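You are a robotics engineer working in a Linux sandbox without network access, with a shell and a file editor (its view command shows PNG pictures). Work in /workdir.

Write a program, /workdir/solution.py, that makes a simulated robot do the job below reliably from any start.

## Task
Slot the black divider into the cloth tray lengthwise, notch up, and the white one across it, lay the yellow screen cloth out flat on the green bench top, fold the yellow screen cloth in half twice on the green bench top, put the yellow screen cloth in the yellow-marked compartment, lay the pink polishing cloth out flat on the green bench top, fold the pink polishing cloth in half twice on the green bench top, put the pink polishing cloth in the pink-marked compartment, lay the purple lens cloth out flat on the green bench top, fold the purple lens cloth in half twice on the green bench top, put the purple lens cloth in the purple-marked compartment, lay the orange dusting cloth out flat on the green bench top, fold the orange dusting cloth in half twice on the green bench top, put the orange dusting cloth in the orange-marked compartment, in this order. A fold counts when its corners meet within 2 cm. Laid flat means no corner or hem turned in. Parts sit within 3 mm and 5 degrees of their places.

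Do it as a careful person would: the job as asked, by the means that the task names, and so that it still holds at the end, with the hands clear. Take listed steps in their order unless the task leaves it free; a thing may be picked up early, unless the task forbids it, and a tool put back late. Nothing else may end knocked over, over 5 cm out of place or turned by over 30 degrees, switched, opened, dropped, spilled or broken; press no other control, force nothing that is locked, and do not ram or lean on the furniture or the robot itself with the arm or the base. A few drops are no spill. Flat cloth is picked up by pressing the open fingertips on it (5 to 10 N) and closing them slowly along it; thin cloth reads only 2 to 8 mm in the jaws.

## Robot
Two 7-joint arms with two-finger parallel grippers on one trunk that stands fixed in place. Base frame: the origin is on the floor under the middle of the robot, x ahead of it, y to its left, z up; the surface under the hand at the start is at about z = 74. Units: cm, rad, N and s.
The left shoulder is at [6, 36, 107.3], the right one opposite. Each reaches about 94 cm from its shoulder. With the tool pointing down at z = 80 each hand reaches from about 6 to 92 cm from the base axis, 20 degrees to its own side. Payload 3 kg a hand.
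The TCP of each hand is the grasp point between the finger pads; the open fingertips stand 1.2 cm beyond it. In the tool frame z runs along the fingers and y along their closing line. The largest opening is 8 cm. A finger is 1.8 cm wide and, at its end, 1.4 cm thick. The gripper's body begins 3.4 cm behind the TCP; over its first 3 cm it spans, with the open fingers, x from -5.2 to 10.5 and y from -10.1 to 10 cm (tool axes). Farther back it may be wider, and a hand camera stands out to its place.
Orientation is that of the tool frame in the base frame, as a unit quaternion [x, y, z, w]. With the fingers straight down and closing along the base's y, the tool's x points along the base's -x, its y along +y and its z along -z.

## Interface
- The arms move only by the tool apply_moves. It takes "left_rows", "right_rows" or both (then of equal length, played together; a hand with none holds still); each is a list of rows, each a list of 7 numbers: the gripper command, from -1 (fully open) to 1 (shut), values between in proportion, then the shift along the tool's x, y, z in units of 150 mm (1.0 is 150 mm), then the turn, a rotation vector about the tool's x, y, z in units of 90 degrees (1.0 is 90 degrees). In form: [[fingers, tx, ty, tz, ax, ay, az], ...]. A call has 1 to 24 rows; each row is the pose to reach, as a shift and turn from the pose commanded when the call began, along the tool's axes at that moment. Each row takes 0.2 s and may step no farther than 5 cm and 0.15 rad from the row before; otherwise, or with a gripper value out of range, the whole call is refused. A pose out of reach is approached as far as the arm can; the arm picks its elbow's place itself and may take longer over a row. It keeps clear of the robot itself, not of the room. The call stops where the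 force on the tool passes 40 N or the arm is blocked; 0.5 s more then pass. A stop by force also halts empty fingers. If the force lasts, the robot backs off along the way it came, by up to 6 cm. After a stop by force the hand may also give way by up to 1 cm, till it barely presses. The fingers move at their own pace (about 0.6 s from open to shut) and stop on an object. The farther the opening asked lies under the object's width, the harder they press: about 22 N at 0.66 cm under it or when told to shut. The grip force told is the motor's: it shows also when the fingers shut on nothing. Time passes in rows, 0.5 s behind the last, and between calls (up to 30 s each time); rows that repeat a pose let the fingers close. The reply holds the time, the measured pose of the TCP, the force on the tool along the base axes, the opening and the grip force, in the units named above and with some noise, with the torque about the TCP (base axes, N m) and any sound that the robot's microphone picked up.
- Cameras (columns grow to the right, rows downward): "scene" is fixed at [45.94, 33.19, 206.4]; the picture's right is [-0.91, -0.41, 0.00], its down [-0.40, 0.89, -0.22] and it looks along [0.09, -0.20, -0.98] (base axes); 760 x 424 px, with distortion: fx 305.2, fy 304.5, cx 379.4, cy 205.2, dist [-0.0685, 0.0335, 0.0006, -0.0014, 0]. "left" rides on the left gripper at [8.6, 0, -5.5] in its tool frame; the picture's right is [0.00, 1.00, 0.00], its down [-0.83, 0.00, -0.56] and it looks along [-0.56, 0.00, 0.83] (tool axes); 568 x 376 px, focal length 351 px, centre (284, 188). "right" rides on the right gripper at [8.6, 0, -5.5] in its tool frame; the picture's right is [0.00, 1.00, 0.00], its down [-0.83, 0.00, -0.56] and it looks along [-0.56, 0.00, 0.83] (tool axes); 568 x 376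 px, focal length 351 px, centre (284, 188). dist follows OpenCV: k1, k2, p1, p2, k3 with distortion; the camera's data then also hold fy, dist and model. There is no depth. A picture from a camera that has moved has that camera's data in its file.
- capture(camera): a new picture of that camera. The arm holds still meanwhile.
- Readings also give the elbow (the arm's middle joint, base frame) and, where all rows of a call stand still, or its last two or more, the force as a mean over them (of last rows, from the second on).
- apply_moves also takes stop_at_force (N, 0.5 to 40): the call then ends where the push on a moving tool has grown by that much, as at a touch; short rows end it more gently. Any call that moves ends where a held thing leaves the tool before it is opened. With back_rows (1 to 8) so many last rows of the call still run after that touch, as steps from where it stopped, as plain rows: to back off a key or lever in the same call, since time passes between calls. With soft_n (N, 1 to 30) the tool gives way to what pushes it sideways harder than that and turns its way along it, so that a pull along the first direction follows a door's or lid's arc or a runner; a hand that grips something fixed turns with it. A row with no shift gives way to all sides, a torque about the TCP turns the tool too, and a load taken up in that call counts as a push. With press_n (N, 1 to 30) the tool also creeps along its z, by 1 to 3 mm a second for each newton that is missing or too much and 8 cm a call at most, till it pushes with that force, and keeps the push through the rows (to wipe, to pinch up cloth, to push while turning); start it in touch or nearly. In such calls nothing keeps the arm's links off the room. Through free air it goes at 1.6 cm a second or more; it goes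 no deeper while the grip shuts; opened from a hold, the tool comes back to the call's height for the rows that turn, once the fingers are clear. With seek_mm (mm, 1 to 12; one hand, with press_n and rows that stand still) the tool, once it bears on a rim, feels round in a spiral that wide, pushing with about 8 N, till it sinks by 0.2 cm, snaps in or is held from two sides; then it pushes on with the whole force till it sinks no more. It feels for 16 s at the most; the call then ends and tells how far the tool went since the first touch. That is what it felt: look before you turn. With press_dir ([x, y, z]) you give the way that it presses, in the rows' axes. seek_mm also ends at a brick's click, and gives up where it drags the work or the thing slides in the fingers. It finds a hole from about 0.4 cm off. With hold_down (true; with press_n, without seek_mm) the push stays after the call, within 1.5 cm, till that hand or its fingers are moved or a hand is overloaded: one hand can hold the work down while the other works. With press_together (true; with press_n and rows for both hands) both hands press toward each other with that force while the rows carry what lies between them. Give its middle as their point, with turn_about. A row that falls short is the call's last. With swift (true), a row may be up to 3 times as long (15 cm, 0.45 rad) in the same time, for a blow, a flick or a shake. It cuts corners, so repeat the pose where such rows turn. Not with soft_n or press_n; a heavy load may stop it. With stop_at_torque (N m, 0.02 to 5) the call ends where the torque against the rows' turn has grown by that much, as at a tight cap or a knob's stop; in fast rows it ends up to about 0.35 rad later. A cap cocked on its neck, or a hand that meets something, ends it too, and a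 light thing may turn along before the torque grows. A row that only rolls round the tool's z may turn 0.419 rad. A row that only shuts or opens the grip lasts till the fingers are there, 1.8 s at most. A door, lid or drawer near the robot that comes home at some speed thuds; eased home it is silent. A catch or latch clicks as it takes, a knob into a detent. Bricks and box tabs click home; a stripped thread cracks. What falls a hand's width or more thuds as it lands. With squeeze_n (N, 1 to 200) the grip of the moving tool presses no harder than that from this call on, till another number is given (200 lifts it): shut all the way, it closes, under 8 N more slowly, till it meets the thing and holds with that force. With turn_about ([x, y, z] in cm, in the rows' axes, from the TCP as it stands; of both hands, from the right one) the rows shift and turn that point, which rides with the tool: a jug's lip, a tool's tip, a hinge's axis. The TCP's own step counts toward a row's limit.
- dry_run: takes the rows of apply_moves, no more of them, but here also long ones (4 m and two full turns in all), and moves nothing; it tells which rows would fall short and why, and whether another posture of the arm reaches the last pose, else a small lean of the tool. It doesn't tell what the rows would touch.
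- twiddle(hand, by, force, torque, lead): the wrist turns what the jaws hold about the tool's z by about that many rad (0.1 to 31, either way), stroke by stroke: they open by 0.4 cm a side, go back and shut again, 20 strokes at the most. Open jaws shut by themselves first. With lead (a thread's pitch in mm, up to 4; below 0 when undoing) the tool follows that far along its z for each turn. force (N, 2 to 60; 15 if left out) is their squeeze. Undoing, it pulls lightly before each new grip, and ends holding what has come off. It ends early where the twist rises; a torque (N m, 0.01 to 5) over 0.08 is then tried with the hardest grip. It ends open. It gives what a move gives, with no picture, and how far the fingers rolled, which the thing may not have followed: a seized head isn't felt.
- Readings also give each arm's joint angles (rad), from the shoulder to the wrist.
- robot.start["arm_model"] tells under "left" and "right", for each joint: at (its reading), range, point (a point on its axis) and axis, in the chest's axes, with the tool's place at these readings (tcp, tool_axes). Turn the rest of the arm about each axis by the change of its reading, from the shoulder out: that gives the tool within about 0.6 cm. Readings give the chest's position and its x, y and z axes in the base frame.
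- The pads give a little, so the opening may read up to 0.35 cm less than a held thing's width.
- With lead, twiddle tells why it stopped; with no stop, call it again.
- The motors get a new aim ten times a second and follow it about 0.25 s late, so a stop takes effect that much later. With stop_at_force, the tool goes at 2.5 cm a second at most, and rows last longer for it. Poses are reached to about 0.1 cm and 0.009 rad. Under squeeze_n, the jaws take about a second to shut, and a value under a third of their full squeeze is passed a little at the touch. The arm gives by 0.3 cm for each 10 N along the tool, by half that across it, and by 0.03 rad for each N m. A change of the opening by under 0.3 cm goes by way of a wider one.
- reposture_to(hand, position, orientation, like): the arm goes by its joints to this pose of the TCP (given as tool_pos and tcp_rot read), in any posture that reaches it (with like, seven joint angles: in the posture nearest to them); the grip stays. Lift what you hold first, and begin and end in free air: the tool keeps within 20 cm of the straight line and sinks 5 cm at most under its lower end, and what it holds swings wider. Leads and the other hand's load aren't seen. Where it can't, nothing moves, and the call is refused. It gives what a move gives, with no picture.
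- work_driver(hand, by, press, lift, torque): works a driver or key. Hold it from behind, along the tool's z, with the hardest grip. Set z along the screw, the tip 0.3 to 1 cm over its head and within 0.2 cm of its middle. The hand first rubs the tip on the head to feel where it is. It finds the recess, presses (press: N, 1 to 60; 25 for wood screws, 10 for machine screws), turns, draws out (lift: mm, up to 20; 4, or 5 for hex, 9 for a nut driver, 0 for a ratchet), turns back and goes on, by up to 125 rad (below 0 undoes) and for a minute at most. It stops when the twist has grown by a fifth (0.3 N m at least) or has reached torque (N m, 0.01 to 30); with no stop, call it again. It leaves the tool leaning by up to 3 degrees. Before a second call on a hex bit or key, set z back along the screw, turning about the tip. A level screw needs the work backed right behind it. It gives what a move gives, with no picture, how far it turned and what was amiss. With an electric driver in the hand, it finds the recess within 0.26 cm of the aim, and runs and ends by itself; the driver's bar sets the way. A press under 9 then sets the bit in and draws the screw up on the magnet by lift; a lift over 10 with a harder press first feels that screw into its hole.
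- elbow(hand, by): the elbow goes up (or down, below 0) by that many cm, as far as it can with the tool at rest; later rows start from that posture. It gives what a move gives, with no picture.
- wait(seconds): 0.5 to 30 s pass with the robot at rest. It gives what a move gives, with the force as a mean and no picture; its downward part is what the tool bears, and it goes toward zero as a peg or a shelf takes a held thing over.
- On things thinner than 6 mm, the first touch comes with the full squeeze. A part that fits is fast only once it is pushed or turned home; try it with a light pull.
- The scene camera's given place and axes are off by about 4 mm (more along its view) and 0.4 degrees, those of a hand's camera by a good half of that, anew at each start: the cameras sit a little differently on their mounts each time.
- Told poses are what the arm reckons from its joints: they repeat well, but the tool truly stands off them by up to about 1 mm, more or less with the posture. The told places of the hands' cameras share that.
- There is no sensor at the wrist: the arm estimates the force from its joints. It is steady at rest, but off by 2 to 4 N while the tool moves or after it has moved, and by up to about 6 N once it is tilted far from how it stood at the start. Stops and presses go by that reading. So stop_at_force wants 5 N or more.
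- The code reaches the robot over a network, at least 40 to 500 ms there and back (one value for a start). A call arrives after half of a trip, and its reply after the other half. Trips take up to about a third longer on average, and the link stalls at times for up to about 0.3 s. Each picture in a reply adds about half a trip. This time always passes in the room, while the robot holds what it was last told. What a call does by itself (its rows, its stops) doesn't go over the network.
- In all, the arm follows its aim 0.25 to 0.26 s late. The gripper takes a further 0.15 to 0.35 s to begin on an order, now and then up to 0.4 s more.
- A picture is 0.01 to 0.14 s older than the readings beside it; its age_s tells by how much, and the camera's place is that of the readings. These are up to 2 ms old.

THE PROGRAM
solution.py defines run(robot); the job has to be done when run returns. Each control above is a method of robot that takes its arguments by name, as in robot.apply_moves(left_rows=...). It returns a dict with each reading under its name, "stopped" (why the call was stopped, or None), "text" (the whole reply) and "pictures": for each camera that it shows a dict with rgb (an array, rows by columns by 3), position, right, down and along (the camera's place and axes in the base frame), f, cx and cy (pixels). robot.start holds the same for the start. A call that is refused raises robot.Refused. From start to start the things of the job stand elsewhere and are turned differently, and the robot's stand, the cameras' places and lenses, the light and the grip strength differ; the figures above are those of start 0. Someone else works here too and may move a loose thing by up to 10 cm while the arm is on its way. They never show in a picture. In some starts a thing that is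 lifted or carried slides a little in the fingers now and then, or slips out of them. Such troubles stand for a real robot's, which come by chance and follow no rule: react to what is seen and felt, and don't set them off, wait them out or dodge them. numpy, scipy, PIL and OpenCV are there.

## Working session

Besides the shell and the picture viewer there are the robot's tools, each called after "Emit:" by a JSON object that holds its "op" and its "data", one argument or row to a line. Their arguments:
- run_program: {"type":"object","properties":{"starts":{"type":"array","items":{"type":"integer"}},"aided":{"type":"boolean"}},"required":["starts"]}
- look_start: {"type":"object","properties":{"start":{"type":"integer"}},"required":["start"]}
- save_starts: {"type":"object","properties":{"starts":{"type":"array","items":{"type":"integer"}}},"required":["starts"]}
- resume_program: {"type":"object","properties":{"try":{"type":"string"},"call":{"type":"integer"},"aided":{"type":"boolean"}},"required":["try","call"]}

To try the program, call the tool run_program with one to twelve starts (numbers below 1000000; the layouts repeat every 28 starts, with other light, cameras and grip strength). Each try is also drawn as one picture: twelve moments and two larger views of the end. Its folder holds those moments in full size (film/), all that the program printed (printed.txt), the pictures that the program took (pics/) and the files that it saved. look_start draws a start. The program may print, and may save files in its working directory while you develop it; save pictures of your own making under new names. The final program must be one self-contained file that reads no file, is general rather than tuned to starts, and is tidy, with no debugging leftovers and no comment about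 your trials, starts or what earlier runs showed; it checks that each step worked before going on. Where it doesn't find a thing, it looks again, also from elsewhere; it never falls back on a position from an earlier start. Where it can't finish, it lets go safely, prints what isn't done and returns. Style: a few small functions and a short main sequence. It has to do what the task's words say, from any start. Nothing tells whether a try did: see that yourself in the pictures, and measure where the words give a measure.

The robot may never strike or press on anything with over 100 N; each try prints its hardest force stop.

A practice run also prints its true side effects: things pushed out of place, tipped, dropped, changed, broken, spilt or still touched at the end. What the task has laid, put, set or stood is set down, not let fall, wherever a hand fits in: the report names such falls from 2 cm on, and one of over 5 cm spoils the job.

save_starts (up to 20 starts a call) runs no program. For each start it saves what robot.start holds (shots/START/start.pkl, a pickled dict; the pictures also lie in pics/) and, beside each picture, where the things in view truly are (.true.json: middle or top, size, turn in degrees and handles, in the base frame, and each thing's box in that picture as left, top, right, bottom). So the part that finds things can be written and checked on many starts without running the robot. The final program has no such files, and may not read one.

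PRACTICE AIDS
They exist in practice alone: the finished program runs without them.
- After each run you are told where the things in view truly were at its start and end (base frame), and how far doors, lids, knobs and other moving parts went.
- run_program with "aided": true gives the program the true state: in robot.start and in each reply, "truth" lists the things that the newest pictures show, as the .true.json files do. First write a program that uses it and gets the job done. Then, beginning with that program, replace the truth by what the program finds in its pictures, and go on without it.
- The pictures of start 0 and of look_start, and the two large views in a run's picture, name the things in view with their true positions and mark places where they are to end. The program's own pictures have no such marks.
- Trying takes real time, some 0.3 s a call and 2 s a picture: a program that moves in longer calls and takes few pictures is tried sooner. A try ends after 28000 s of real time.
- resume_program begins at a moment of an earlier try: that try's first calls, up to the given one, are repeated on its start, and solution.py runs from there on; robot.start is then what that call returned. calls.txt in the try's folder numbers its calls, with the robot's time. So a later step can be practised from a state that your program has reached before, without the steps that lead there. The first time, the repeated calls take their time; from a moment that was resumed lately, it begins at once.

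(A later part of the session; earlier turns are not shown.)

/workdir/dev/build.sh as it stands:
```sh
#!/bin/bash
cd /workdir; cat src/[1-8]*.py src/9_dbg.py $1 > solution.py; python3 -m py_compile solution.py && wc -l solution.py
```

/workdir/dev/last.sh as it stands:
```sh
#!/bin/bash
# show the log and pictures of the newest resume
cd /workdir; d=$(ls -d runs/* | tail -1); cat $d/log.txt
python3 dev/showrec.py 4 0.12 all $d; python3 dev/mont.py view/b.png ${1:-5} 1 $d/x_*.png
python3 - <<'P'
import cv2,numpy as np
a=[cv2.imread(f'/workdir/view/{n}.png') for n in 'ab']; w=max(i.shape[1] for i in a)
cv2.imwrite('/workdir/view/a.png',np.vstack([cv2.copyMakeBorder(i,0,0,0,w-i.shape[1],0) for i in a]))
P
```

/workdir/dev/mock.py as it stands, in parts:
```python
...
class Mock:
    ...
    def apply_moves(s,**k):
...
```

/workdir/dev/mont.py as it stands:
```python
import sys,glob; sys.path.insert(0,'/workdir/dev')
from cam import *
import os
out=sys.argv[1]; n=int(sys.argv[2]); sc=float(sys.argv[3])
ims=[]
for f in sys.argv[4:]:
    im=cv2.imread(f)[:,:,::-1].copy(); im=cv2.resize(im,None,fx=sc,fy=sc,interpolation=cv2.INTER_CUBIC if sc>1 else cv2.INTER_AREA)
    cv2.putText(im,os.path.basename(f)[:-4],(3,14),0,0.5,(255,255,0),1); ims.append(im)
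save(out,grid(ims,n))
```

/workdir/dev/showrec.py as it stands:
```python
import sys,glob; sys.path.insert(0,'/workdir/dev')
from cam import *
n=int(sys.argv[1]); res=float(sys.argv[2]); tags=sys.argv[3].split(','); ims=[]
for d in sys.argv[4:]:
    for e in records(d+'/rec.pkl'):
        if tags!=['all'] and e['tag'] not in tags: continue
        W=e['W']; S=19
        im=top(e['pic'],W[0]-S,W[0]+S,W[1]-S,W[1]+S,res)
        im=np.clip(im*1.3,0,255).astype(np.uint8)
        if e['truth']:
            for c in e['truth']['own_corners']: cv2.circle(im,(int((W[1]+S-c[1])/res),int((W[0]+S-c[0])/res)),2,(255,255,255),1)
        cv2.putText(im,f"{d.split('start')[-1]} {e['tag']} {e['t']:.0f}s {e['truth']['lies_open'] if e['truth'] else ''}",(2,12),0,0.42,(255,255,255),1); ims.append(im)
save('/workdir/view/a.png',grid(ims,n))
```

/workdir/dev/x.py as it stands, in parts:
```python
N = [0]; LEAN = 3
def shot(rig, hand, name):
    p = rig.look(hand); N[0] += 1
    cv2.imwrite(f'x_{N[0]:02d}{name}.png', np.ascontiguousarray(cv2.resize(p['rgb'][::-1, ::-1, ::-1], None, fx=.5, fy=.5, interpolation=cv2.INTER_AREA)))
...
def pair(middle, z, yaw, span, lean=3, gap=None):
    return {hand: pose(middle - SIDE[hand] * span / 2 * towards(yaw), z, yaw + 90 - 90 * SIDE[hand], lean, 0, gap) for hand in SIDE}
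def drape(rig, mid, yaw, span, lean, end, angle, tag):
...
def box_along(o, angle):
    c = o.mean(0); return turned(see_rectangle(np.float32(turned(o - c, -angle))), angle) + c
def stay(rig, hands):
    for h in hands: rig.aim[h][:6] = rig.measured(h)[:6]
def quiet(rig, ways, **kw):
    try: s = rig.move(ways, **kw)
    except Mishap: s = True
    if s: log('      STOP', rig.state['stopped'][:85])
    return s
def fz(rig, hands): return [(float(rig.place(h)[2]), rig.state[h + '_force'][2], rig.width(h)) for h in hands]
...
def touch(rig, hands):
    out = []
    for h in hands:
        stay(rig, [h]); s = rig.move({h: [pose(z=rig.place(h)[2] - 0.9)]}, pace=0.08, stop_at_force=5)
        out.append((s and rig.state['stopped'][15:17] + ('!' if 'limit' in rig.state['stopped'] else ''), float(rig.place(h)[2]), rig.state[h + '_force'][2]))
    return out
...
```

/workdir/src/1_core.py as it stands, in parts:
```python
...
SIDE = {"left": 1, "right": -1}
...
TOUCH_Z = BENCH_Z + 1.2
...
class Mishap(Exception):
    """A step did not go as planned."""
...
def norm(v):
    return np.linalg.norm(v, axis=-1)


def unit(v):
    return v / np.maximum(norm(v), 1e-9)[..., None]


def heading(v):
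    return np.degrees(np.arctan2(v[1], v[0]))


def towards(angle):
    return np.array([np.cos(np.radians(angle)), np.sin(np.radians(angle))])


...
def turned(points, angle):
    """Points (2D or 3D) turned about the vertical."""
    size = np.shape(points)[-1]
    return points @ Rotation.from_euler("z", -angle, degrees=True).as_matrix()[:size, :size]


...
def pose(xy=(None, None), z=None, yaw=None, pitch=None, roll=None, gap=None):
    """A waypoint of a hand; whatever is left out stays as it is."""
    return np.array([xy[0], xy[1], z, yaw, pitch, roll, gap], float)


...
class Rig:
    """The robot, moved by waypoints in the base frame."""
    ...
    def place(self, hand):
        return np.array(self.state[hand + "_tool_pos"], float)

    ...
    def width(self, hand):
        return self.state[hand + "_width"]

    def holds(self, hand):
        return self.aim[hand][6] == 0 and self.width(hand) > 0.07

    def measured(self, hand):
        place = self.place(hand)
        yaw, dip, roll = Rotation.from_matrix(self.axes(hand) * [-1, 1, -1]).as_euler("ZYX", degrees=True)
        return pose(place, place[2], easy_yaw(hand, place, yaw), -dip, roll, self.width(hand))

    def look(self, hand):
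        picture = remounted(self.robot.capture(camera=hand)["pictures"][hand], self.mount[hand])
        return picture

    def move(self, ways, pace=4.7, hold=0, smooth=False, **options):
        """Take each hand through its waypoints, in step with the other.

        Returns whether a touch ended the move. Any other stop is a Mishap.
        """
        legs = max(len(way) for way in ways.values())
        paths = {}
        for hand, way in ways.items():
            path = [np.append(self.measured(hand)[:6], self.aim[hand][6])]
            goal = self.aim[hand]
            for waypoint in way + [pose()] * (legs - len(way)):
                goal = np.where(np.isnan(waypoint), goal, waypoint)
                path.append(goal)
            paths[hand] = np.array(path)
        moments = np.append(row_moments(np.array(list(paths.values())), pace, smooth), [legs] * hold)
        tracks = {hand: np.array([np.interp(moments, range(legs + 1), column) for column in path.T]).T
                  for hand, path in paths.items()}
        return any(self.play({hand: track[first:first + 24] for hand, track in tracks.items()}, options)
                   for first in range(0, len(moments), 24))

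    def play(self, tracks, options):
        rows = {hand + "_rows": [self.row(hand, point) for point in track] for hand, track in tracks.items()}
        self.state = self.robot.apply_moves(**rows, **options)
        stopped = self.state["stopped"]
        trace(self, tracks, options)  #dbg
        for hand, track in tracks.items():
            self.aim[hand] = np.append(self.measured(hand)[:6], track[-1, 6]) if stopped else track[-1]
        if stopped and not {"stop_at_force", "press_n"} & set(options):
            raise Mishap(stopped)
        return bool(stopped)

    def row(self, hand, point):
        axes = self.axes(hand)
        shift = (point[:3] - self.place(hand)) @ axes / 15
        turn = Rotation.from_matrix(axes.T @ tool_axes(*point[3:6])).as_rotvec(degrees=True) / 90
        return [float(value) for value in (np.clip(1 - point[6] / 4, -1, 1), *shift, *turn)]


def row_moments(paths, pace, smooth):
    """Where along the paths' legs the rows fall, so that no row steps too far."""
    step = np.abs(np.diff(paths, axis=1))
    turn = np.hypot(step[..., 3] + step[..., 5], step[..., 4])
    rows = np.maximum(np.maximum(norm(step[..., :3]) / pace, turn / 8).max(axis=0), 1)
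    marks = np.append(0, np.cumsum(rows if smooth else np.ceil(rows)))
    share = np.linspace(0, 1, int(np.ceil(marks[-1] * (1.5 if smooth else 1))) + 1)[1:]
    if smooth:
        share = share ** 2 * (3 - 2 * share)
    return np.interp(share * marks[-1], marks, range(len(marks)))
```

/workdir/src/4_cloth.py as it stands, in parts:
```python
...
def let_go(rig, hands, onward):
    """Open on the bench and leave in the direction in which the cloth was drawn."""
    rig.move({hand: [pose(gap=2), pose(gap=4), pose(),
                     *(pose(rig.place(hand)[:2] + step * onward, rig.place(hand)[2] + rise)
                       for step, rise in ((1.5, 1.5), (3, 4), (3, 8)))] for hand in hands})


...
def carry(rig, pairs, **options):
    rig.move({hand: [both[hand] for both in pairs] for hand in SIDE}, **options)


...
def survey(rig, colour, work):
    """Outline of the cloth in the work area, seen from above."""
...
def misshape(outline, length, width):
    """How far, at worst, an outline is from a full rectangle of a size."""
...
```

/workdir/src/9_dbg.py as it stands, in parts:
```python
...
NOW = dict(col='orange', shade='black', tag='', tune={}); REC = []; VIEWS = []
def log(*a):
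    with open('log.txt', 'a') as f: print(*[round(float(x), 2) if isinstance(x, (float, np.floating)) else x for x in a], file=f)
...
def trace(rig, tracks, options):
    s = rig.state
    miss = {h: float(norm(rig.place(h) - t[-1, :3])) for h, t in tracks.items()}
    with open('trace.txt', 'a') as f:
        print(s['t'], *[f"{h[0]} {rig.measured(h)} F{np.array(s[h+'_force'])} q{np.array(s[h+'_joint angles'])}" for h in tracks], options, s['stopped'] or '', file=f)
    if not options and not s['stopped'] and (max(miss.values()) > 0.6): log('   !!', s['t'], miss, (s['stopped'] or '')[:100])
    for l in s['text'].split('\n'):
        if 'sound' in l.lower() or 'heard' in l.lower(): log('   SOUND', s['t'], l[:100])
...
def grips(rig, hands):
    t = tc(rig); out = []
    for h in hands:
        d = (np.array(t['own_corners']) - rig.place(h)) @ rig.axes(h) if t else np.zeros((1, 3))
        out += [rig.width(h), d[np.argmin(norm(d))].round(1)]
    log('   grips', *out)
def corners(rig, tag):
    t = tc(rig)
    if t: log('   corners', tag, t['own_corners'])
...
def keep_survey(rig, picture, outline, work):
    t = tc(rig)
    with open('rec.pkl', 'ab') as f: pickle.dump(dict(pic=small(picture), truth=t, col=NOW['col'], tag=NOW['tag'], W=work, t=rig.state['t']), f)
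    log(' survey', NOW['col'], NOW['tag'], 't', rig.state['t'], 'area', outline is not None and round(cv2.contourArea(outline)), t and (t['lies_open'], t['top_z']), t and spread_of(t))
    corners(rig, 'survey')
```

```bash
cd /workdir
cat >> dev/x.py <<'E'
def close5(rig, spots, depth=0.12, step=0.4):
    for _ in range(5):
        stay(rig, spots); n = int(max(rig.width(h) for h in spots) / step) + 1
        if not quiet(rig, {h: [pose(z=rig.place(h)[2] - depth * (.8 + .2 * k / n), gap=rig.width(h) * (1 - k / n) if k else None) for k in range(n + 1)] for h in spots}, hold=1): break
        depth *= 0.7
    log('closed', fz(rig, spots))
E
cat > dev/m2.py <<'E'
def run(robot):
    rig = Rig(robot); NOW['col'] = 'yellow'; work = np.array([48, 13.])
    try:
        o = survey(rig, 'yellow', work)
        nl, nr, fr, fl = box_along(o, -35); u = unit(fl + fr - nl - nr); c = (nl + nr + fl + fr) / 4
        a, b = turned(o - c, -heading(u)).T; near = a[(abs(b) < 3) & (a < 0)].mean(); far = a[(abs(b) < 3) & (a > 0)].mean(); log(near, far)
        l, r = c + (near + 0.9) * u, c + (far - 1.9) * u
        mid = (l + r) / 2; span = norm(l - r); yaw = heading(r - l)
        carry(rig, [pair(mid, TOUCH_Z + 12, yaw, span + 14, 15, 4.5)] + [pair(mid, TOUCH_Z + h, yaw, span, 15, 4.5) for h in (5, 1.8, .9)])
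        log(touch(rig, ['right'])); stay(rig, SIDE); shot(rig, 'left', 'pre')
        quiet(rig, {'right': [pose(z=rig.place('right')[2] - .08), pose(r + 1.0 * u)]}, pace=.3, hold=1)
        corners(rig, 'drag')
        log(touch(rig, ['left'])); shot(rig, 'left', 'drag'); shot(rig, 'right', 'drag')
        close5(rig, SIDE)
        shot(rig, 'left', 'pinch'); shot(rig, 'right', 'pinch'); corners(rig, 'pinch')
        mid = mid + .5 * u; span += .5
        drape(rig, mid, yaw, span, 15, work + [6, 0], 20, 1)
        o = survey(rig, 'yellow', work); misshape(o, 12, 12)
    except Exception:
        log(traceback.format_exc())
E
bash dev/build.sh "dev/x.py dev/m2.py"
```

```text
987 solution.py
```

Emit:
{"op": "resume_program", "data": {
  "try": "022_start50",
  "call": 206,
  "aided": true
}}

```text
start 50: the program ran to its end; ended at 535 s after 21 calls; force stops 0; side effects: none; picture: runs/023_start50/film.png
truly, at the start (base frame, cm): black divider middle [69.1, -6.8, 76.5], turned -100.0 degrees; white divider middle [74.2, -7.7, 76.5], turned -100.0 degrees; yellow screen cloth middle [35.2, 27.4, 75.7], its own corners [[38.9, 26.5, 74.1], [34.3, 35.1, 74.1], [31.3, 21.8, 74.6], [36.6, 16.1, 74.2]], 22% lying open; green bench top top [63.0, 2.5, 74.0], turned 90.0 degrees; yellow-marked compartment top [36.3, -22.8, 74.4], turned -90.0 degrees; pink polishing cloth middle [37.8, 51.6, 75.8], its own corners [[39.9, 44.9, 74.1], [32.3, 53.0, 74.1], [33.4, 63.5, 74.1], [42.4, 48.2, 74.2]], 38% lying open; pink-marked compartment top [53.7, -22.8, 74.4], turned -90.0 degrees; purple lens cloth middle [60.9, 49.3, 75.3], its own corners [[62.4, 53.9, 74.1], [57.9, 59.3, 74.1], [47.7, 52.9, 74.8], [59.2, 43.7, 74.1]], 42% lying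 open; purple-marked compartment top [36.3, -39.2, 74.4], turned -90.0 degrees; orange dusting cloth middle [66.6, 24.5, 75.9], its own corners [[62.3, 18.2, 75.2], [57.8, 25.1, 74.1], [61.3, 23.1, 77.9], [78.6, 26.3, 74.1]], 26% lying open; orange-marked compartment top [53.7, -39.2, 74.4], turned -90.0 degrees; cloth tray middle [45.0, -31.0, 76.0], turned -90.0 degrees; divider stand middle [71.6, -7.3, 75.0], turned -100.0 degrees
truly, at the end (base frame, cm): black divider middle [45.1, -30.9, 76.1], turned 180.0 degrees; white divider middle [45.1, -30.9, 76.1], turned -90.0 degrees; yellow screen cloth middle [49.4, 8.5, 75.2], its own corners [[42.0, 15.6, 74.2], [44.7, 6.5, 74.7], [50.1, 8.4, 74.1], [42.8, 13.0, 74.1]], 29% lying open; green bench top top [63.0, 2.5, 74.0], turned 90.0 degrees; yellow-marked compartment top [36.4, -22.7, 74.4], turned -90.0 degrees; pink polishing cloth middle [37.8, 51.6, 75.8], its own corners [[39.9, 44.9, 74.1], [32.3, 53.0, 74.1], [33.4, 63.5, 74.1], [42.4, 48.2, 74.2]], 38% lying open; pink-marked compartment top [53.8, -22.7, 74.4], turned -90.0 degrees; purple lens cloth middle [60.9, 49.3, 75.3], its own corners [[62.4, 53.9, 74.1], [57.9, 59.3, 74.1], [47.7, 52.9, 74.8], [59.2, 43.7, 74.1]], 42% lying open; orange dusting cloth middle [82.4, 34.6, 76.3], its own corners [[77.9, 30.0, 75.0], [72.8, 35.2, 74.1], [77.1, 35.2, 79.5], [92.5, 36.5, 74.1]], 21% lying open; cloth tray middle [45.1, -30.9, 76.0], turned -90.0 degrees; divider stand middle [71.7, -7.3, 75.0], turned -100.0 degrees
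```

```bash
cd /workdir && bash dev/last.sh 4
```

```text
 survey yellow  t 499.5 area 323 (0.52, 75.4) [ 0.6  0.8 24.9 25.1 25.2 25.4]
   corners survey [[36.9, 5.3, 74.7], [37.4, 5.2, 74.4], [51.4, 26.1, 74.2], [51.1, 26.0, 74.9]]
-6.44 6.18
[('10', 75.56, 0.6)]
   corners drag [[37.4, 5.2, 74.7], [37.5, 5.2, 74.5], [51.4, 26.1, 74.2], [51.1, 25.7, 74.9]]
[('11', 75.61, 1.5)]
closed [(75.58, 3.0, 0.24), (75.53, 1.2, 0.55)]
   corners pinch [[38.1, 6.7, 74.3], [37.8, 5.2, 74.7], [51.7, 25.8, 74.2], [50.0, 24.3, 74.8]]
   grips 0.24 [ 1.  10.1  3. ] 0.53 [ -9.4 -10.2   5.9]
   corners hang [[37.3, 13.2, 76.1], [44.5, 7.3, 74.2], [49.9, 8.3, 74.1], [40.9, 13.7, 76.4]]
   grips 0.24 [-7.3 -5.2  4.1] 0.22 [-1.6  5.3  2.6]
   corners laid [[42.2, 15.2, 74.3], [44.7, 6.6, 74.8], [50.1, 8.4, 74.1], [42.8, 13.0, 74.1]]
 survey yellow  t 534.6 area 180 (0.29, 78.9) [ 2.7  5.8  6.8  8.6  9.5 10.8]
   corners survey [[42.0, 15.6, 74.2], [44.7, 6.5, 74.7], [50.1, 8.4, 74.1], [42.8, 13.0, 74.1]]
  shape [17.74 10.89 13.61 13.14] blunt 1.10 ragged 0.81
```

View /workdir/view/a.png

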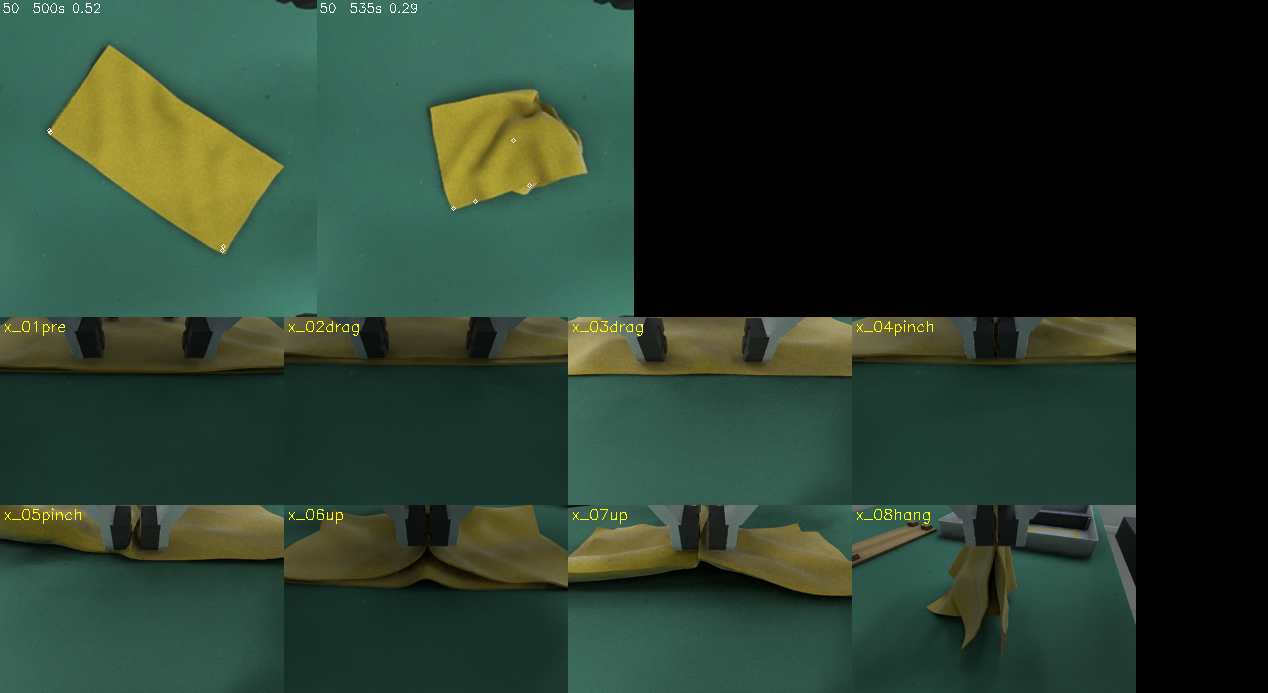

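```bash
cd /workdir && ls runs/023_start50/pics | grep png | tr '\n' ' '; python3 - <<'P'
import cv2,glob,numpy as np
f=sorted(glob.glob('/workdir/runs/023_start50/pics/*.png'))
f=f[-9:-1]
ims=[cv2.resize(np.clip(cv2.imread(x)[::-1,::-1][0:190,84:484]*1.7,0,255).astype(np.uint8),None,fx=1.3,fy=1.3,interpolation=cv2.INTER_CUBIC) for x in f]
ims=[ims[i] for i in (1,2,3,4,5,6)]
cv2.imwrite('/workdir/view/a.png',np.vstack([np.hstack(ims[i:i+2]) for i in range(0,6,2)]))
P
```

```text
250_left.png 253_left.png 257_left.png 258_right.png 260_left.png 261_right.png 263_left.png 264_right.png 266_left.png 270_left.png 
```

View /workdir/view/a.png

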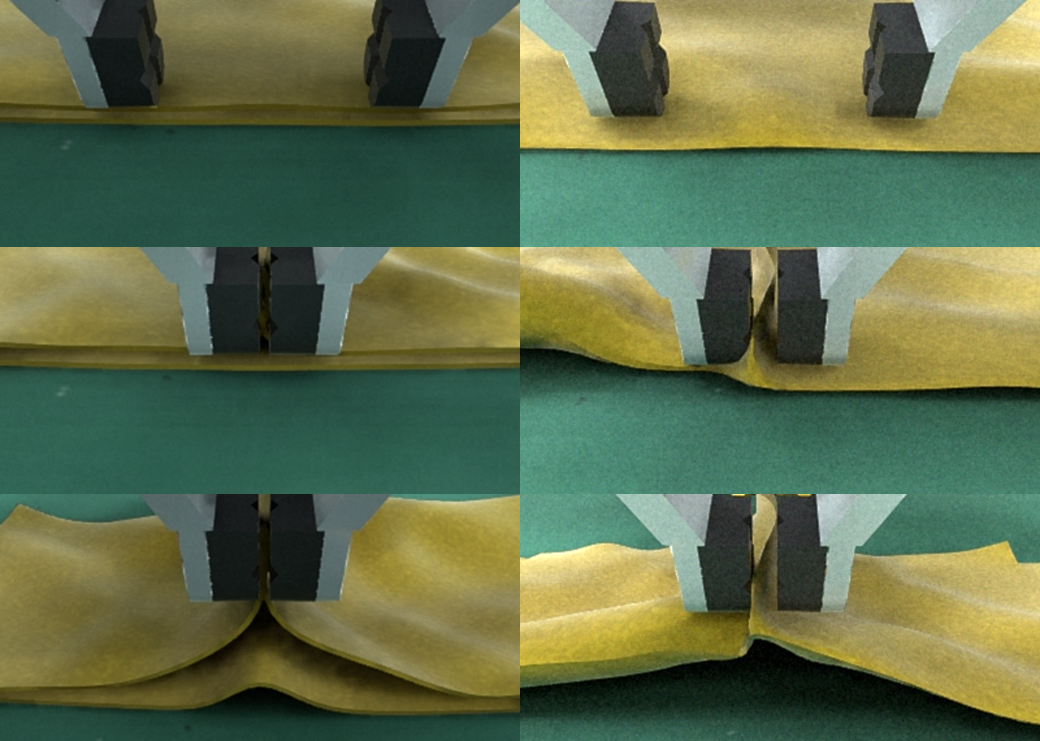

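```bash
cd /workdir; d=runs/017_start50; cut -c1-170 $d/log.txt; python3 dev/showrec.py 4 0.14 all $d; python3 dev/mont.py view/b.png 4 1 $d/x_*.png
python3 - <<'P'
import cv2,numpy as np
a=[cv2.imread(f'/workdir/view/{n}.png') for n in 'ab']; w=max(i.shape[1] for i in a)
cv2.imwrite('/workdir/view/a.png',np.vstack([cv2.copyMakeBorder(i,0,0,0,w-i.shape[1],0) for i in a]))
P
```

```text
 survey yellow  t 297.6 area 321 (0.52, 75.4) [ 0.6  0.8 24.5 25.  25.  25.5]
   corners survey [[53.9, 0.1, 74.6], [54.2, 0.6, 74.4], [52.0, 25.5, 74.2], [51.8, 25.0, 74.8]]
pinched 4.1s [56.9  22.32 75.47  4.72  0.1  -8.73  0.48] [-3.5, 4.7, 4.6]
   grips 0.48 [2.9 2.3 1. ]
   corners pinch [[53.8, 0.1, 74.6], [54.2, 0.6, 74.4], [53.8, 24.2, 74.1], [53.4, 24.3, 74.6]]
   grips 0.26 [2.7 2.4 0.6]
   corners up [[53.8, 0.1, 74.6], [54.2, 0.6, 74.4], [54.2, 19.7, 80.4], [53.4, 19.5, 79.3]]
   grips 0.26 [3.1 2.1 0.8]
   corners over [[53.8, 0.2, 74.8], [54.2, 0.7, 74.5], [54.9, 6.9, 76.6], [54.2, 6.5, 77.1]]
 survey yellow  t 318.7 area 161 (0.27, 79.5) [0.7 2.1 5.4 5.6 6.8 7.1]
   corners survey [[53.8, 0.1, 74.7], [54.2, 0.6, 74.5], [54.0, 6.4, 78.0], [52.6, 4.9, 77.4]]
  shape [12.35 12.86 12.82 12.94] blunt 1.16 ragged 1.57
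```

View /workdir/view/a.png

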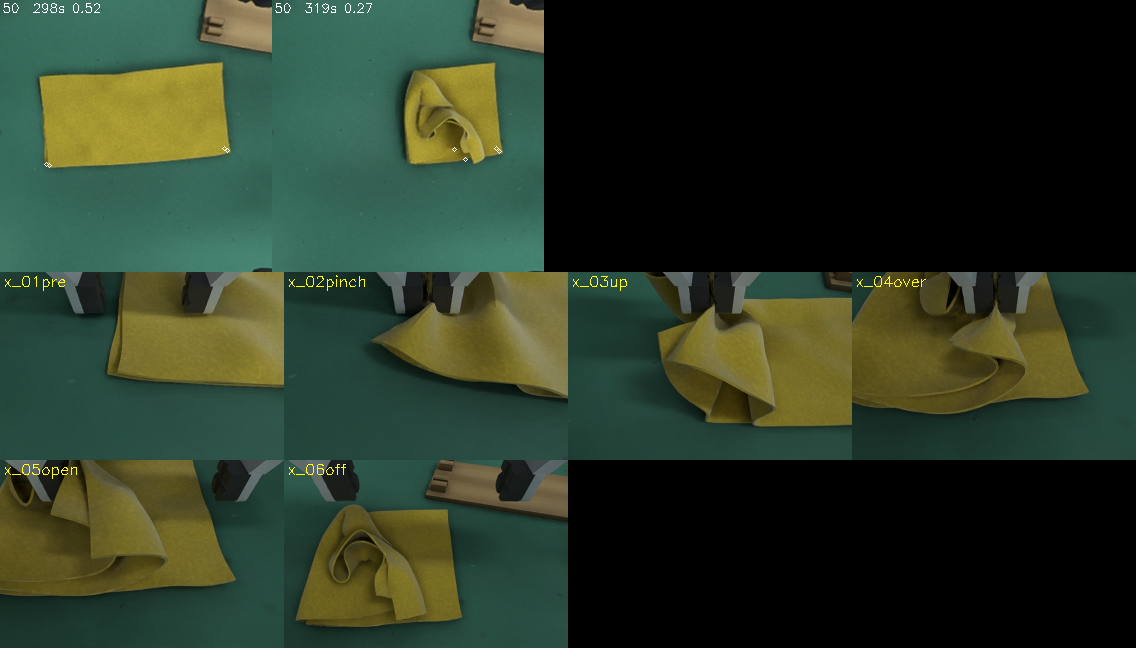

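```bash
cd /workdir && cat >> dev/x.py <<'E'
def shot(rig, hand, name):
    p = rig.look(hand); N[0] += 1; im = p['rgb'][::-1, ::-1, ::-1][:220, 114:454]
    cv2.imwrite(f'x_{N[0]:02d}{hand[0]}{name}.png', cv2.resize(np.clip(im * (110 / im.mean()), 0, 255).astype(np.uint8), None, fx=.6, fy=.6, interpolation=cv2.INTER_AREA))
def edge_pair(edge, inward, yaw, span, depth, gap, thick, z, lean=15):
    roll = min(np.degrees(thick / (gap + 1.4)), 8)
    both = pair(edge + inward * (depth - gap / 2 - 1.2 * np.radians(roll)), 0, yaw, span, lean, gap)
    for h, p in both.items():
        p[5] = roll * np.sign(turned(towards(p[3]), 90) @ inward); p[2] = z[h] + thick - gap / 2 * np.radians(roll)
    return both
def pinch_end(rig, edge, inward, yaw, span, depth, thick=0.3, deeper=0.1, shots=1):
    g0 = depth + 0.8
    carry(rig, [edge_pair(edge, inward, yaw, span, depth, g0, thick, dict(left=TOUCH_Z + h, right=TOUCH_Z + h)) for h in (4, 1.6, .6)])
    T = touch(rig, SIDE); stay(rig, SIDE)
    z = {h: rig.place(h)[2] - deeper - edge_pair(edge, inward, yaw, span, depth, g0, thick, dict(left=0, right=0))[h][2] for h in SIDE}
    for _ in range(3):
        g = min(g0, max(rig.width(h) for h in SIDE))
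        ways = [edge_pair(edge, inward, yaw, span, depth, x, thick, z) for x in np.linspace(g, 0, int(g / .3) + 2)]
        if not quiet(rig, {h: [w[h] for w in ways] for h in SIDE}, hold=2): break
        z = {h: z[h] + .04 for h in SIDE}
    log('edge', depth, T, fz(rig, SIDE))
E
cat > dev/m2.py <<'E'
def run(robot):
    rig = Rig(robot); NOW['col'] = 'yellow'; work = np.array([48, 13.])
    try:
        for k, depth in enumerate((2.0, 2.7, 3.4)):
            o = survey(rig, 'yellow', work)
            nl, nr, fr, fl = box_along(o, -35); over = (nl + fl - nr - fr) / 2; u = unit(over)
            edge = (nr + fr) / 2; span = norm(nr - fr) - 2.2; yaw = heading(fr - nr)
            carry(rig, [pair(edge, TOUCH_Z + 12, yaw, span + 14, 15, 4)])
            pinch_end(rig, edge, u, yaw, span, depth)
            m = edge + depth * u
            carry(rig, [pair(m + u, TOUCH_Z + 3, yaw, span, 15)], pace=1.5)
            grips(rig, SIDE); corners(rig, 'up'); shot(rig, 'left', 'up'); shot(rig, 'right', 'up')
            if k < 2:
                carry(rig, [pair(m, TOUCH_Z + 1, yaw, span, 15)], pace=1.5); let_go(rig, SIDE, -u)
                carry(rig, [pair(edge, TOUCH_Z + 12, yaw, span + 14, 15, 4)])
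        run_ = norm(over) - 2 * depth
        carry(rig, [pair(m + a * u, TOUCH_Z + h, yaw, span, 15) for a, h in ((.3 * run_, 7), (.55 * run_, 7.5), (.8 * run_, 5.5), (run_ - .5, 3))], pace=2)
        grips(rig, SIDE); corners(rig, 'over'); shot(rig, 'left', 'over'); shot(rig, 'right', 'over')
        let_go(rig, SIDE, u); shot(rig, 'left', 'off'); shot(rig, 'right', 'off')
        carry(rig, [pair(work, TOUCH_Z + 14, yaw, span + 14, 15, 4)])
        o = survey(rig, 'yellow', work); misshape(o, 12.5, 12.5)
    except Exception:
        log(traceback.format_exc())
E
sed -i 's/showrec.py 4 0.12/showrec.py 5 0.16/' dev/last.sh; sed -i "s/^    corners(rig, 'survey')//" src/9_dbg.py; bash dev/build.sh "dev/x.py dev/m2.py"
```

```text
1010 solution.py
```

Emit:
{"op": "resume_program", "data": {
  "try": "022_start50",
  "call": 206,
  "aided": true
}}

```text
start 50: the program ran to its end; ended at 517 s after 8 calls; force stops 0; side effects: cl yellow is still touched; picture: runs/024_start50/film.png
truly, at the start (base frame, cm): black divider middle [69.1, -6.8, 76.5], turned -100.0 degrees; white divider middle [74.2, -7.7, 76.5], turned -100.0 degrees; yellow screen cloth middle [35.2, 27.4, 75.7], its own corners [[38.9, 26.5, 74.1], [34.3, 35.1, 74.1], [31.3, 21.8, 74.6], [36.6, 16.1, 74.2]], 22% lying open; green bench top top [63.0, 2.5, 74.0], turned 90.0 degrees; yellow-marked compartment top [36.3, -22.8, 74.4], turned -90.0 degrees; pink polishing cloth middle [37.8, 51.6, 75.8], its own corners [[39.9, 44.9, 74.1], [32.3, 53.0, 74.1], [33.4, 63.5, 74.1], [42.4, 48.2, 74.2]], 38% lying open; pink-marked compartment top [53.7, -22.8, 74.4], turned -90.0 degrees; purple lens cloth middle [60.9, 49.3, 75.3], its own corners [[62.4, 53.9, 74.1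], [57.9, 59.3, 74.1], [47.7, 52.9, 74.8], [59.2, 43.7, 74.1]], 42% lying open; purple-marked compartment top [36.3, -39.2, 74.4], turned -90.0 degrees; orange dusting cloth middle [66.6, 24.5, 75.9], its own corners [[62.3, 18.2, 75.2], [57.8, 25.1, 74.1], [61.3, 23.1, 77.9], [78.6, 26.3, 74.1]], 26% lying open; orange-marked compartment top [53.7, -39.2, 74.4], turned -90.0 degrees; cloth tray middle [45.0, -31.0, 76.0], turned -90.0 degrees; divider stand middle [71.6, -7.3, 75.0], turned -100.0 degrees
truly, at the end (base frame, cm): black divider middle [45.1, -30.9, 76.1], turned 180.0 degrees; yellow screen cloth middle [48.8, 12.7, 74.5], its own corners [[38.6, 7.5, 77.0], [39.0, 7.2, 76.7], [51.4, 26.1, 74.2], [51.1, 25.9, 74.9]], 49% lying open; green bench top top [63.0, 2.5, 74.0], turned 90.0 degrees; pink polishing cloth middle [37.8, 51.6, 75.8], its own corners [[39.9, 44.9, 74.1], [32.3, 53.0, 74.1], [33.4, 63.5, 74.1], [42.4, 48.2, 74.2]], 38% lying open; pink-marked compartment top [53.8, -22.7, 74.4], turned -90.0 degrees; purple lens cloth middle [60.9, 49.3, 75.3], its own corners [[62.4, 53.9, 74.1], [57.9, 59.3, 74.1], [47.7, 52.9, 74.8], [59.2, 43.7, 74.1]], 42% lying open; orange dusting cloth middle [82.4, 34.6, 76.3], its own corners [[77.9, 30.0, 75.0], [72.8, 35.2, 74.1], [77.1, 35.2, 79.5], [92.5, 36.5, 74.1]], 21% lying open; orange-marked compartment top [53.8, -39.1, 74.4], turned -90.0 degrees; divider stand middle [71.7, -7.3, 75.0], turned -100.0 degrees; cloth tray middle [45.1, -30.9, 76.0], turned -90.0 degrees
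```

```bash
cd /workdir && bash dev/last.sh 6
```

```text
 survey yellow  t 499.5 area 323 (0.52, 75.4) [ 0.6  0.8 24.9 25.1 25.2 25.4]
edge 2.0 [('9 ', 75.59, 0.0), ('10', 75.56, -0.1)] [(75.91, 8.0, 0.19), (75.68, 2.9, 0.79)]
Traceback (most recent call last):
  File "solution.py", line 998, in run
    carry(rig, [pair(m + u, TOUCH_Z + 3, yaw, span, 15)], pace=1.5)
    ~~~~~^^^^^^^^^^^^^^^^^^^^^^^^^^^^^^^^^^^^^^^^^^^^^^^^^^^^^^^^^^
  File "solution.py", line 660, in carry
    rig.move({hand: [both[hand] for both in pairs] for hand in SIDE}, **options)
    ~~~~~~~~^^^^^^^^^^^^^^^^^^^^^^^^^^^^^^^^^^^^^^^^^^^^^^^^^^^^^^^^^^^^^^^^^^^^
  File "solution.py", line 126, in move
    return any(self.play({hand: track[first:first + 24] for hand, track in tracks.items()}, options)
  File "solution.py", line 126, in <genexpr>
    return any(self.play({hand: track[first:first + 24] for hand, track in tracks.items()}, options)
               ~~~~~~~~~^^^^^^^^^^^^^^^^^^^^^^^^^^^^^^^^^^^^^^^^^^^^^^^^^^^^^^^^^^^^^^^^^^^^^^^^^^^^
  File "solution.py", line 137, in play
    raise Mishap(stopped)
<run_path>.Mishap: stopped in row 2 (right hand): the held thing left the tool; the commanded pose is now the measured one

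[ WARN:0@0.008] global loadsave.cpp:275 findDecoder imread_('runs/024_start50/x_*.png'): can't open/read file: check file path/integrity
Traceback (most recent call last):
  File "/workdir/dev/mont.py", line 7, in <module>
    im=cv2.imread(f)[:,:,::-1].copy(); im=cv2.resize(im,None,fx=sc,fy=sc,interpolation=cv2.INTER_CUBIC if sc>1 else cv2.INTER_AREA)
       ~~~~~~~~~~~~~^^^^^^^^^^
TypeError: 'NoneType' object is not subscriptable
```

View /workdir/view/a.png

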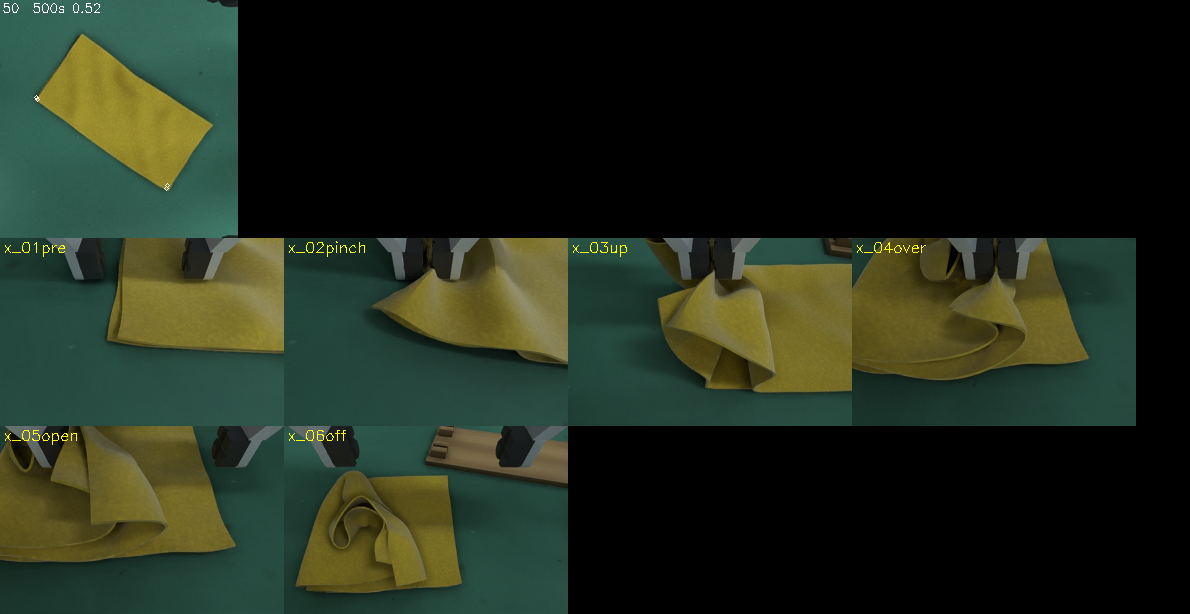

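```bash
cd /workdir && python3 - <<'P'
s=open('src/1_core.py').read()
old=s[s.index("        return any(self.play("):s.index("    def row(self")]
new='''        done = setbacks = 0
        while done < len(moments):
            stopped = self.play({hand: track[done:done + 24] for hand, track in tracks.items()}, options)
            if not stopped:
                done += 24
            elif "force" in stopped and "stop_at_force" in options:
                return True
            elif "force" in stopped or setbacks > 3:
                raise Mishap(stopped)
            else:
                done += int(re.findall(r"row (\\d+)", stopped + " row 1")[0]) - 1
                setbacks += 1 if "held thing" in stopped else 2
                for hand, track in tracks.items():
                    track[done, :6] = (self.aim[hand][:6] + track[done, :6]) / 2 if done + 1 < len(moments) else track[done, :6]
        return False

    def play(self, tracks, options):
        rows = {hand + "_rows": [self.row(hand, point) for point in track] for hand, track in tracks.items()}
        self.state = self.robot.apply_moves(**rows, **options)
        stopped = self.state["stopped"]
        trace(self, tracks, options)  #dbg
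        for hand, track in tracks.items():
            self.aim[hand] = np.append(self.measured(hand)[:6], track[-1, 6]) if stopped else track[-1]
        return stopped

'''
# simpler and safe: after a harmless stop, plan again through the waypoints not yet reached
body=s[s.index("    def move(self"):s.index("    def row(self")]
new='''    def move(self, ways, pace=4.7, hold=0, smooth=False, **options):
        """Take each hand through its waypoints, in step with the other.

        Returns whether a touch that was asked for ended the move. A knock is a Mishap;
        after a stop without force, the move goes on.
        """
        legs = max(len(way) for way in ways.values())
        paths = np.array([[self.aim[hand]] + way + [pose()] * (legs - len(way)) for hand, way in ways.items()])
        for leg in range(legs):
            paths[:, leg + 1] = np.where(np.isnan(paths[:, leg + 1]), paths[:, leg], paths[:, leg + 1])
        for _ in range(5):
            paths[:, 0, :6] = [self.measured(hand)[:6] for hand in ways]
            stopped, leg = self.follow(dict(zip(ways, paths)), row_moments(paths, pace, hold, smooth), options)
            if not stopped:
                return False
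            if "force" in stopped:
                break
            paths = paths[:, leg:]
        if "force" in stopped and "stop_at_force" in options:
            return True
        raise Mishap(stopped)

    def follow(self, paths, moments, options):
        """Play the rows of some paths; returns why and on which leg they were stopped, if so."""
        for first in range(0, len(moments), 24):
            part = moments[first:first + 24]
            tracks = {hand: np.array([np.interp(part, range(len(path)), column) for column in path.T]).T
                      for hand, path in paths.items()}
            rows = {hand + "_rows": [self.row(hand, point) for point in track] for hand, track in tracks.items()}
            self.state = self.robot.apply_moves(**rows, **options)
            trace(self, tracks, options)  #dbg
            stopped = self.state["stopped"]
            found = re.search(r"row (\\d+)", stopped or "")
            last = min(int(found[1]), len(part)) - 1 if found else -1
            self.aim.update({hand: track[last] for hand, track in tracks.items()})
            if stopped:
                self.stay(*paths)
                return stopped, int(np.ceil(part[last])) - 1
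        return None, None

    def stay(self, *hands):
        for hand in hands:
            self.aim[hand][:6] = self.measured(hand)[:6]

'''
s=s.replace(body,new).replace("import cv2\n","import re\n\nimport cv2\n")
s=s.replace("def row_moments(paths, pace, smooth):","def row_moments(paths, pace, hold, smooth):").replace("return np.interp(share * marks[-1], marks, range(len(marks)))","return np.interp(np.append(share, [1] * hold) * marks[-1], marks, range(len(marks)))")
s=s.replace("self.width(hand) > 0.07","self.width(hand) > 0.12")
open('src/1_core.py','w').write(s)
P
grep -h -o "stopped.*" runs/01[3-9]*/trace.txt runs/02*/trace.txt | sed 's/[0-9]\+/N/g' | cut -c1-150 | sort | uniq -c | sort -rn | head -12
sed -i 's/^python3 dev\/showrec.py/rm -f view\/b.png; python3 dev\/showrec.py/; s/x_\*.png$/x_*.png 2>\/dev\/null/; s/for n in .ab.\]/for n in "ab" if os.path.exists(f"\/workdir\/view\/{n}.png")]/; s/^import cv2,numpy as np/import os,cv2,numpy as np/' dev/last.sh; bash dev/build.sh "dev/x.py dev/m2.py"
```

```text
     54 stopped in row N (left hand): the force on the tool passed its limit at N N (the readings are from after the stop); the commanded pose is now the meas
     28 stopped in row N (right hand): the force on the tool changed by as much as was asked; the commanded pose now lies on the row's line, as far along as t
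     20 stopped in row N (left hand): the force on the tool changed by as much as was asked; the commanded pose now lies on the row's line, as far along as th
      3 stopped in row N (right hand): the held thing left the tool; the commanded pose is now the measured one
      1 stopped in row N (right hand): the force on the tool passed its limit at N N (the readings are from after the stop); the commanded pose is now the mea
      1 stopped in row N (left hand): the held thing left the tool; the commanded pose is now the measured one
      1 stopped in row N (left hand): the arm was blocked; the commanded pose is now the measured one
1025 solution.py
```

Emit:
{"op": "resume_program", "data": {
  "try": "022_start50",
  "call": 206,
  "aided": true
}}

```text
start 50: the program ran to its end; ended at 574 s after 45 calls; force stops 0; side effects: none; picture: runs/025_start50/film.png
truly, at the start (base frame, cm): black divider middle [69.1, -6.8, 76.5], turned -100.0 degrees; white divider middle [74.2, -7.7, 76.5], turned -100.0 degrees; yellow screen cloth middle [35.2, 27.4, 75.7], its own corners [[38.9, 26.5, 74.1], [34.3, 35.1, 74.1], [31.3, 21.8, 74.6], [36.6, 16.1, 74.2]], 22% lying open; green bench top top [63.0, 2.5, 74.0], turned 90.0 degrees; yellow-marked compartment top [36.3, -22.8, 74.4], turned -90.0 degrees; pink polishing cloth middle [37.8, 51.6, 75.8], its own corners [[39.9, 44.9, 74.1], [32.3, 53.0, 74.1], [33.4, 63.5, 74.1], [42.4, 48.2, 74.2]], 38% lying open; pink-marked compartment top [53.7, -22.8, 74.4], turned -90.0 degrees; purple lens cloth middle [60.9, 49.3, 75.3], its own corners [[62.4, 53.9, 74.1], [57.9, 59.3, 74.1], [47.7, 52.9, 74.8], [59.2, 43.7, 74.1]], 42% lying open; purple-marked compartment top [36.3,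 -39.2, 74.4], turned -90.0 degrees; orange dusting cloth middle [66.6, 24.5, 75.9], its own corners [[62.3, 18.2, 75.2], [57.8, 25.1, 74.1], [61.3, 23.1, 77.9], [78.6, 26.3, 74.1]], 26% lying open; orange-marked compartment top [53.7, -39.2, 74.4], turned -90.0 degrees; cloth tray middle [45.0, -31.0, 76.0], turned -90.0 degrees; divider stand middle [71.6, -7.3, 75.0], turned -100.0 degrees
truly, at the end (base frame, cm): black divider middle [45.1, -30.9, 76.1], turned 180.0 degrees; white divider middle [45.1, -30.9, 76.1], turned -90.0 degrees; yellow screen cloth middle [52.5, 16.9, 74.5], its own corners [[51.1, 24.8, 74.4], [51.0, 13.1, 76.4], [51.4, 26.1, 74.2], [51.2, 25.9, 74.5]], 27% lying open; green bench top top [63.0, 2.5, 74.0], turned 90.0 degrees; yellow-marked compartment top [36.4, -22.7, 74.4], turned -90.0 degrees; pink polishing cloth middle [37.8, 51.6, 75.8], its own corners [[39.9, 44.9, 74.1], [32.3, 53.0, 74.1], [33.4, 63.5, 74.1], [42.4, 48.2, 74.2]], 38% lying open; pink-marked compartment top [53.8, -22.7, 74.4], turned -90.0 degrees; purple lens cloth middle [60.9, 49.3, 75.3], its own corners [[62.4, 53.9, 74.1], [57.9, 59.3, 74.1], [47.7, 52.9, 74.8], [59.2, 43.7, 74.1]], 42% lying open; orange dusting cloth middle [82.4, 34.6, 76.3], its own corners [[77.9, 30.0, 75.0], [72.8, 35.2, 74.1], [77.1, 35.2, 79.5], [92.5, 36.5, 74.1]], 21% lying open; cloth tray middle [45.1, -30.9, 76.0], turned -90.0 degrees; divider stand middle [71.7, -7.3, 75.0], turned -100.0 degrees
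```

```bash
cd /workdir && bash dev/last.sh 6
```

```text
 survey yellow  t 499.5 area 323 (0.52, 75.4) [ 0.6  0.8 24.9 25.1 25.2 25.4]
edge 2.0 [('9 ', 75.59, 0.0), ('10', 75.56, -0.1)] [(75.92, 9.2, 0.31), (75.71, 5.5, 0.77)]
   grips 0.24 [0.6 0.1 0.5] 0.29 [-9.9  0.   4. ]
   corners up [[38.6, 7.8, 77.2], [39.0, 7.4, 76.8], [51.4, 26.1, 74.2], [51.1, 25.9, 74.9]]
 survey yellow  t 524.4 area 318 (0.52, 75.3) [ 0.4  0.8 24.5 24.7 24.9 25. ]
edge 2.7 [('10', 75.58, 1.0), ('9 ', 75.57, -0.3)] [(75.61, 3.0, 0.19), (75.59, -0.8, 0.24)]
   grips 0.19 [ 0.6  0.  -0. ] 0.24 [-8.3  3.2  5.8]
   corners up [[39.3, 8.4, 78.1], [38.7, 4.9, 74.7], [51.4, 26.1, 74.2], [51.0, 25.9, 74.9]]
 survey yellow  t 546.9 area 296 (0.48, 76.4) [ 0.8  1.3 23.7 24.  24.4 24.8]
edge 3.4 [('6 ', 75.6, 0.4), ('5 ', 76.48, 2.1)] [(75.68, 3.3, 0.26), (76.41, 0.0, 0.12)]
   grips 0.19 [-0.4 -0.1 -0.1] 0.12 [-7.6  3.1  5.1]
   corners up [[40.8, 8.5, 78.3], [40.9, 5.3, 75.2], [51.4, 26.1, 74.2], [51.0, 25.9, 74.9]]
   !! 566.2 {'left': 3.289182605748539, 'right': 1.9212928482578175} 
   grips 0.19 [-0.4 -0.  -0.1] 0.12 [-5.1  6.2  4.4]
   corners over [[48.2, 19.1, 80.6], [50.2, 12.8, 76.6], [51.4, 26.1, 74.2], [51.1, 25.8, 74.9]]
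   !! 568.6 {'left': 8.330348047622305, 'right': 6.7783992359685925} 
 survey yellow  t 574.2 area 162 (0.27, 76.4) [ 0.4  1.1  1.3 11.9 12.9 13.2]
  shape [12.63 13.   12.52 12.85] blunt 0.49 ragged 0.32
```

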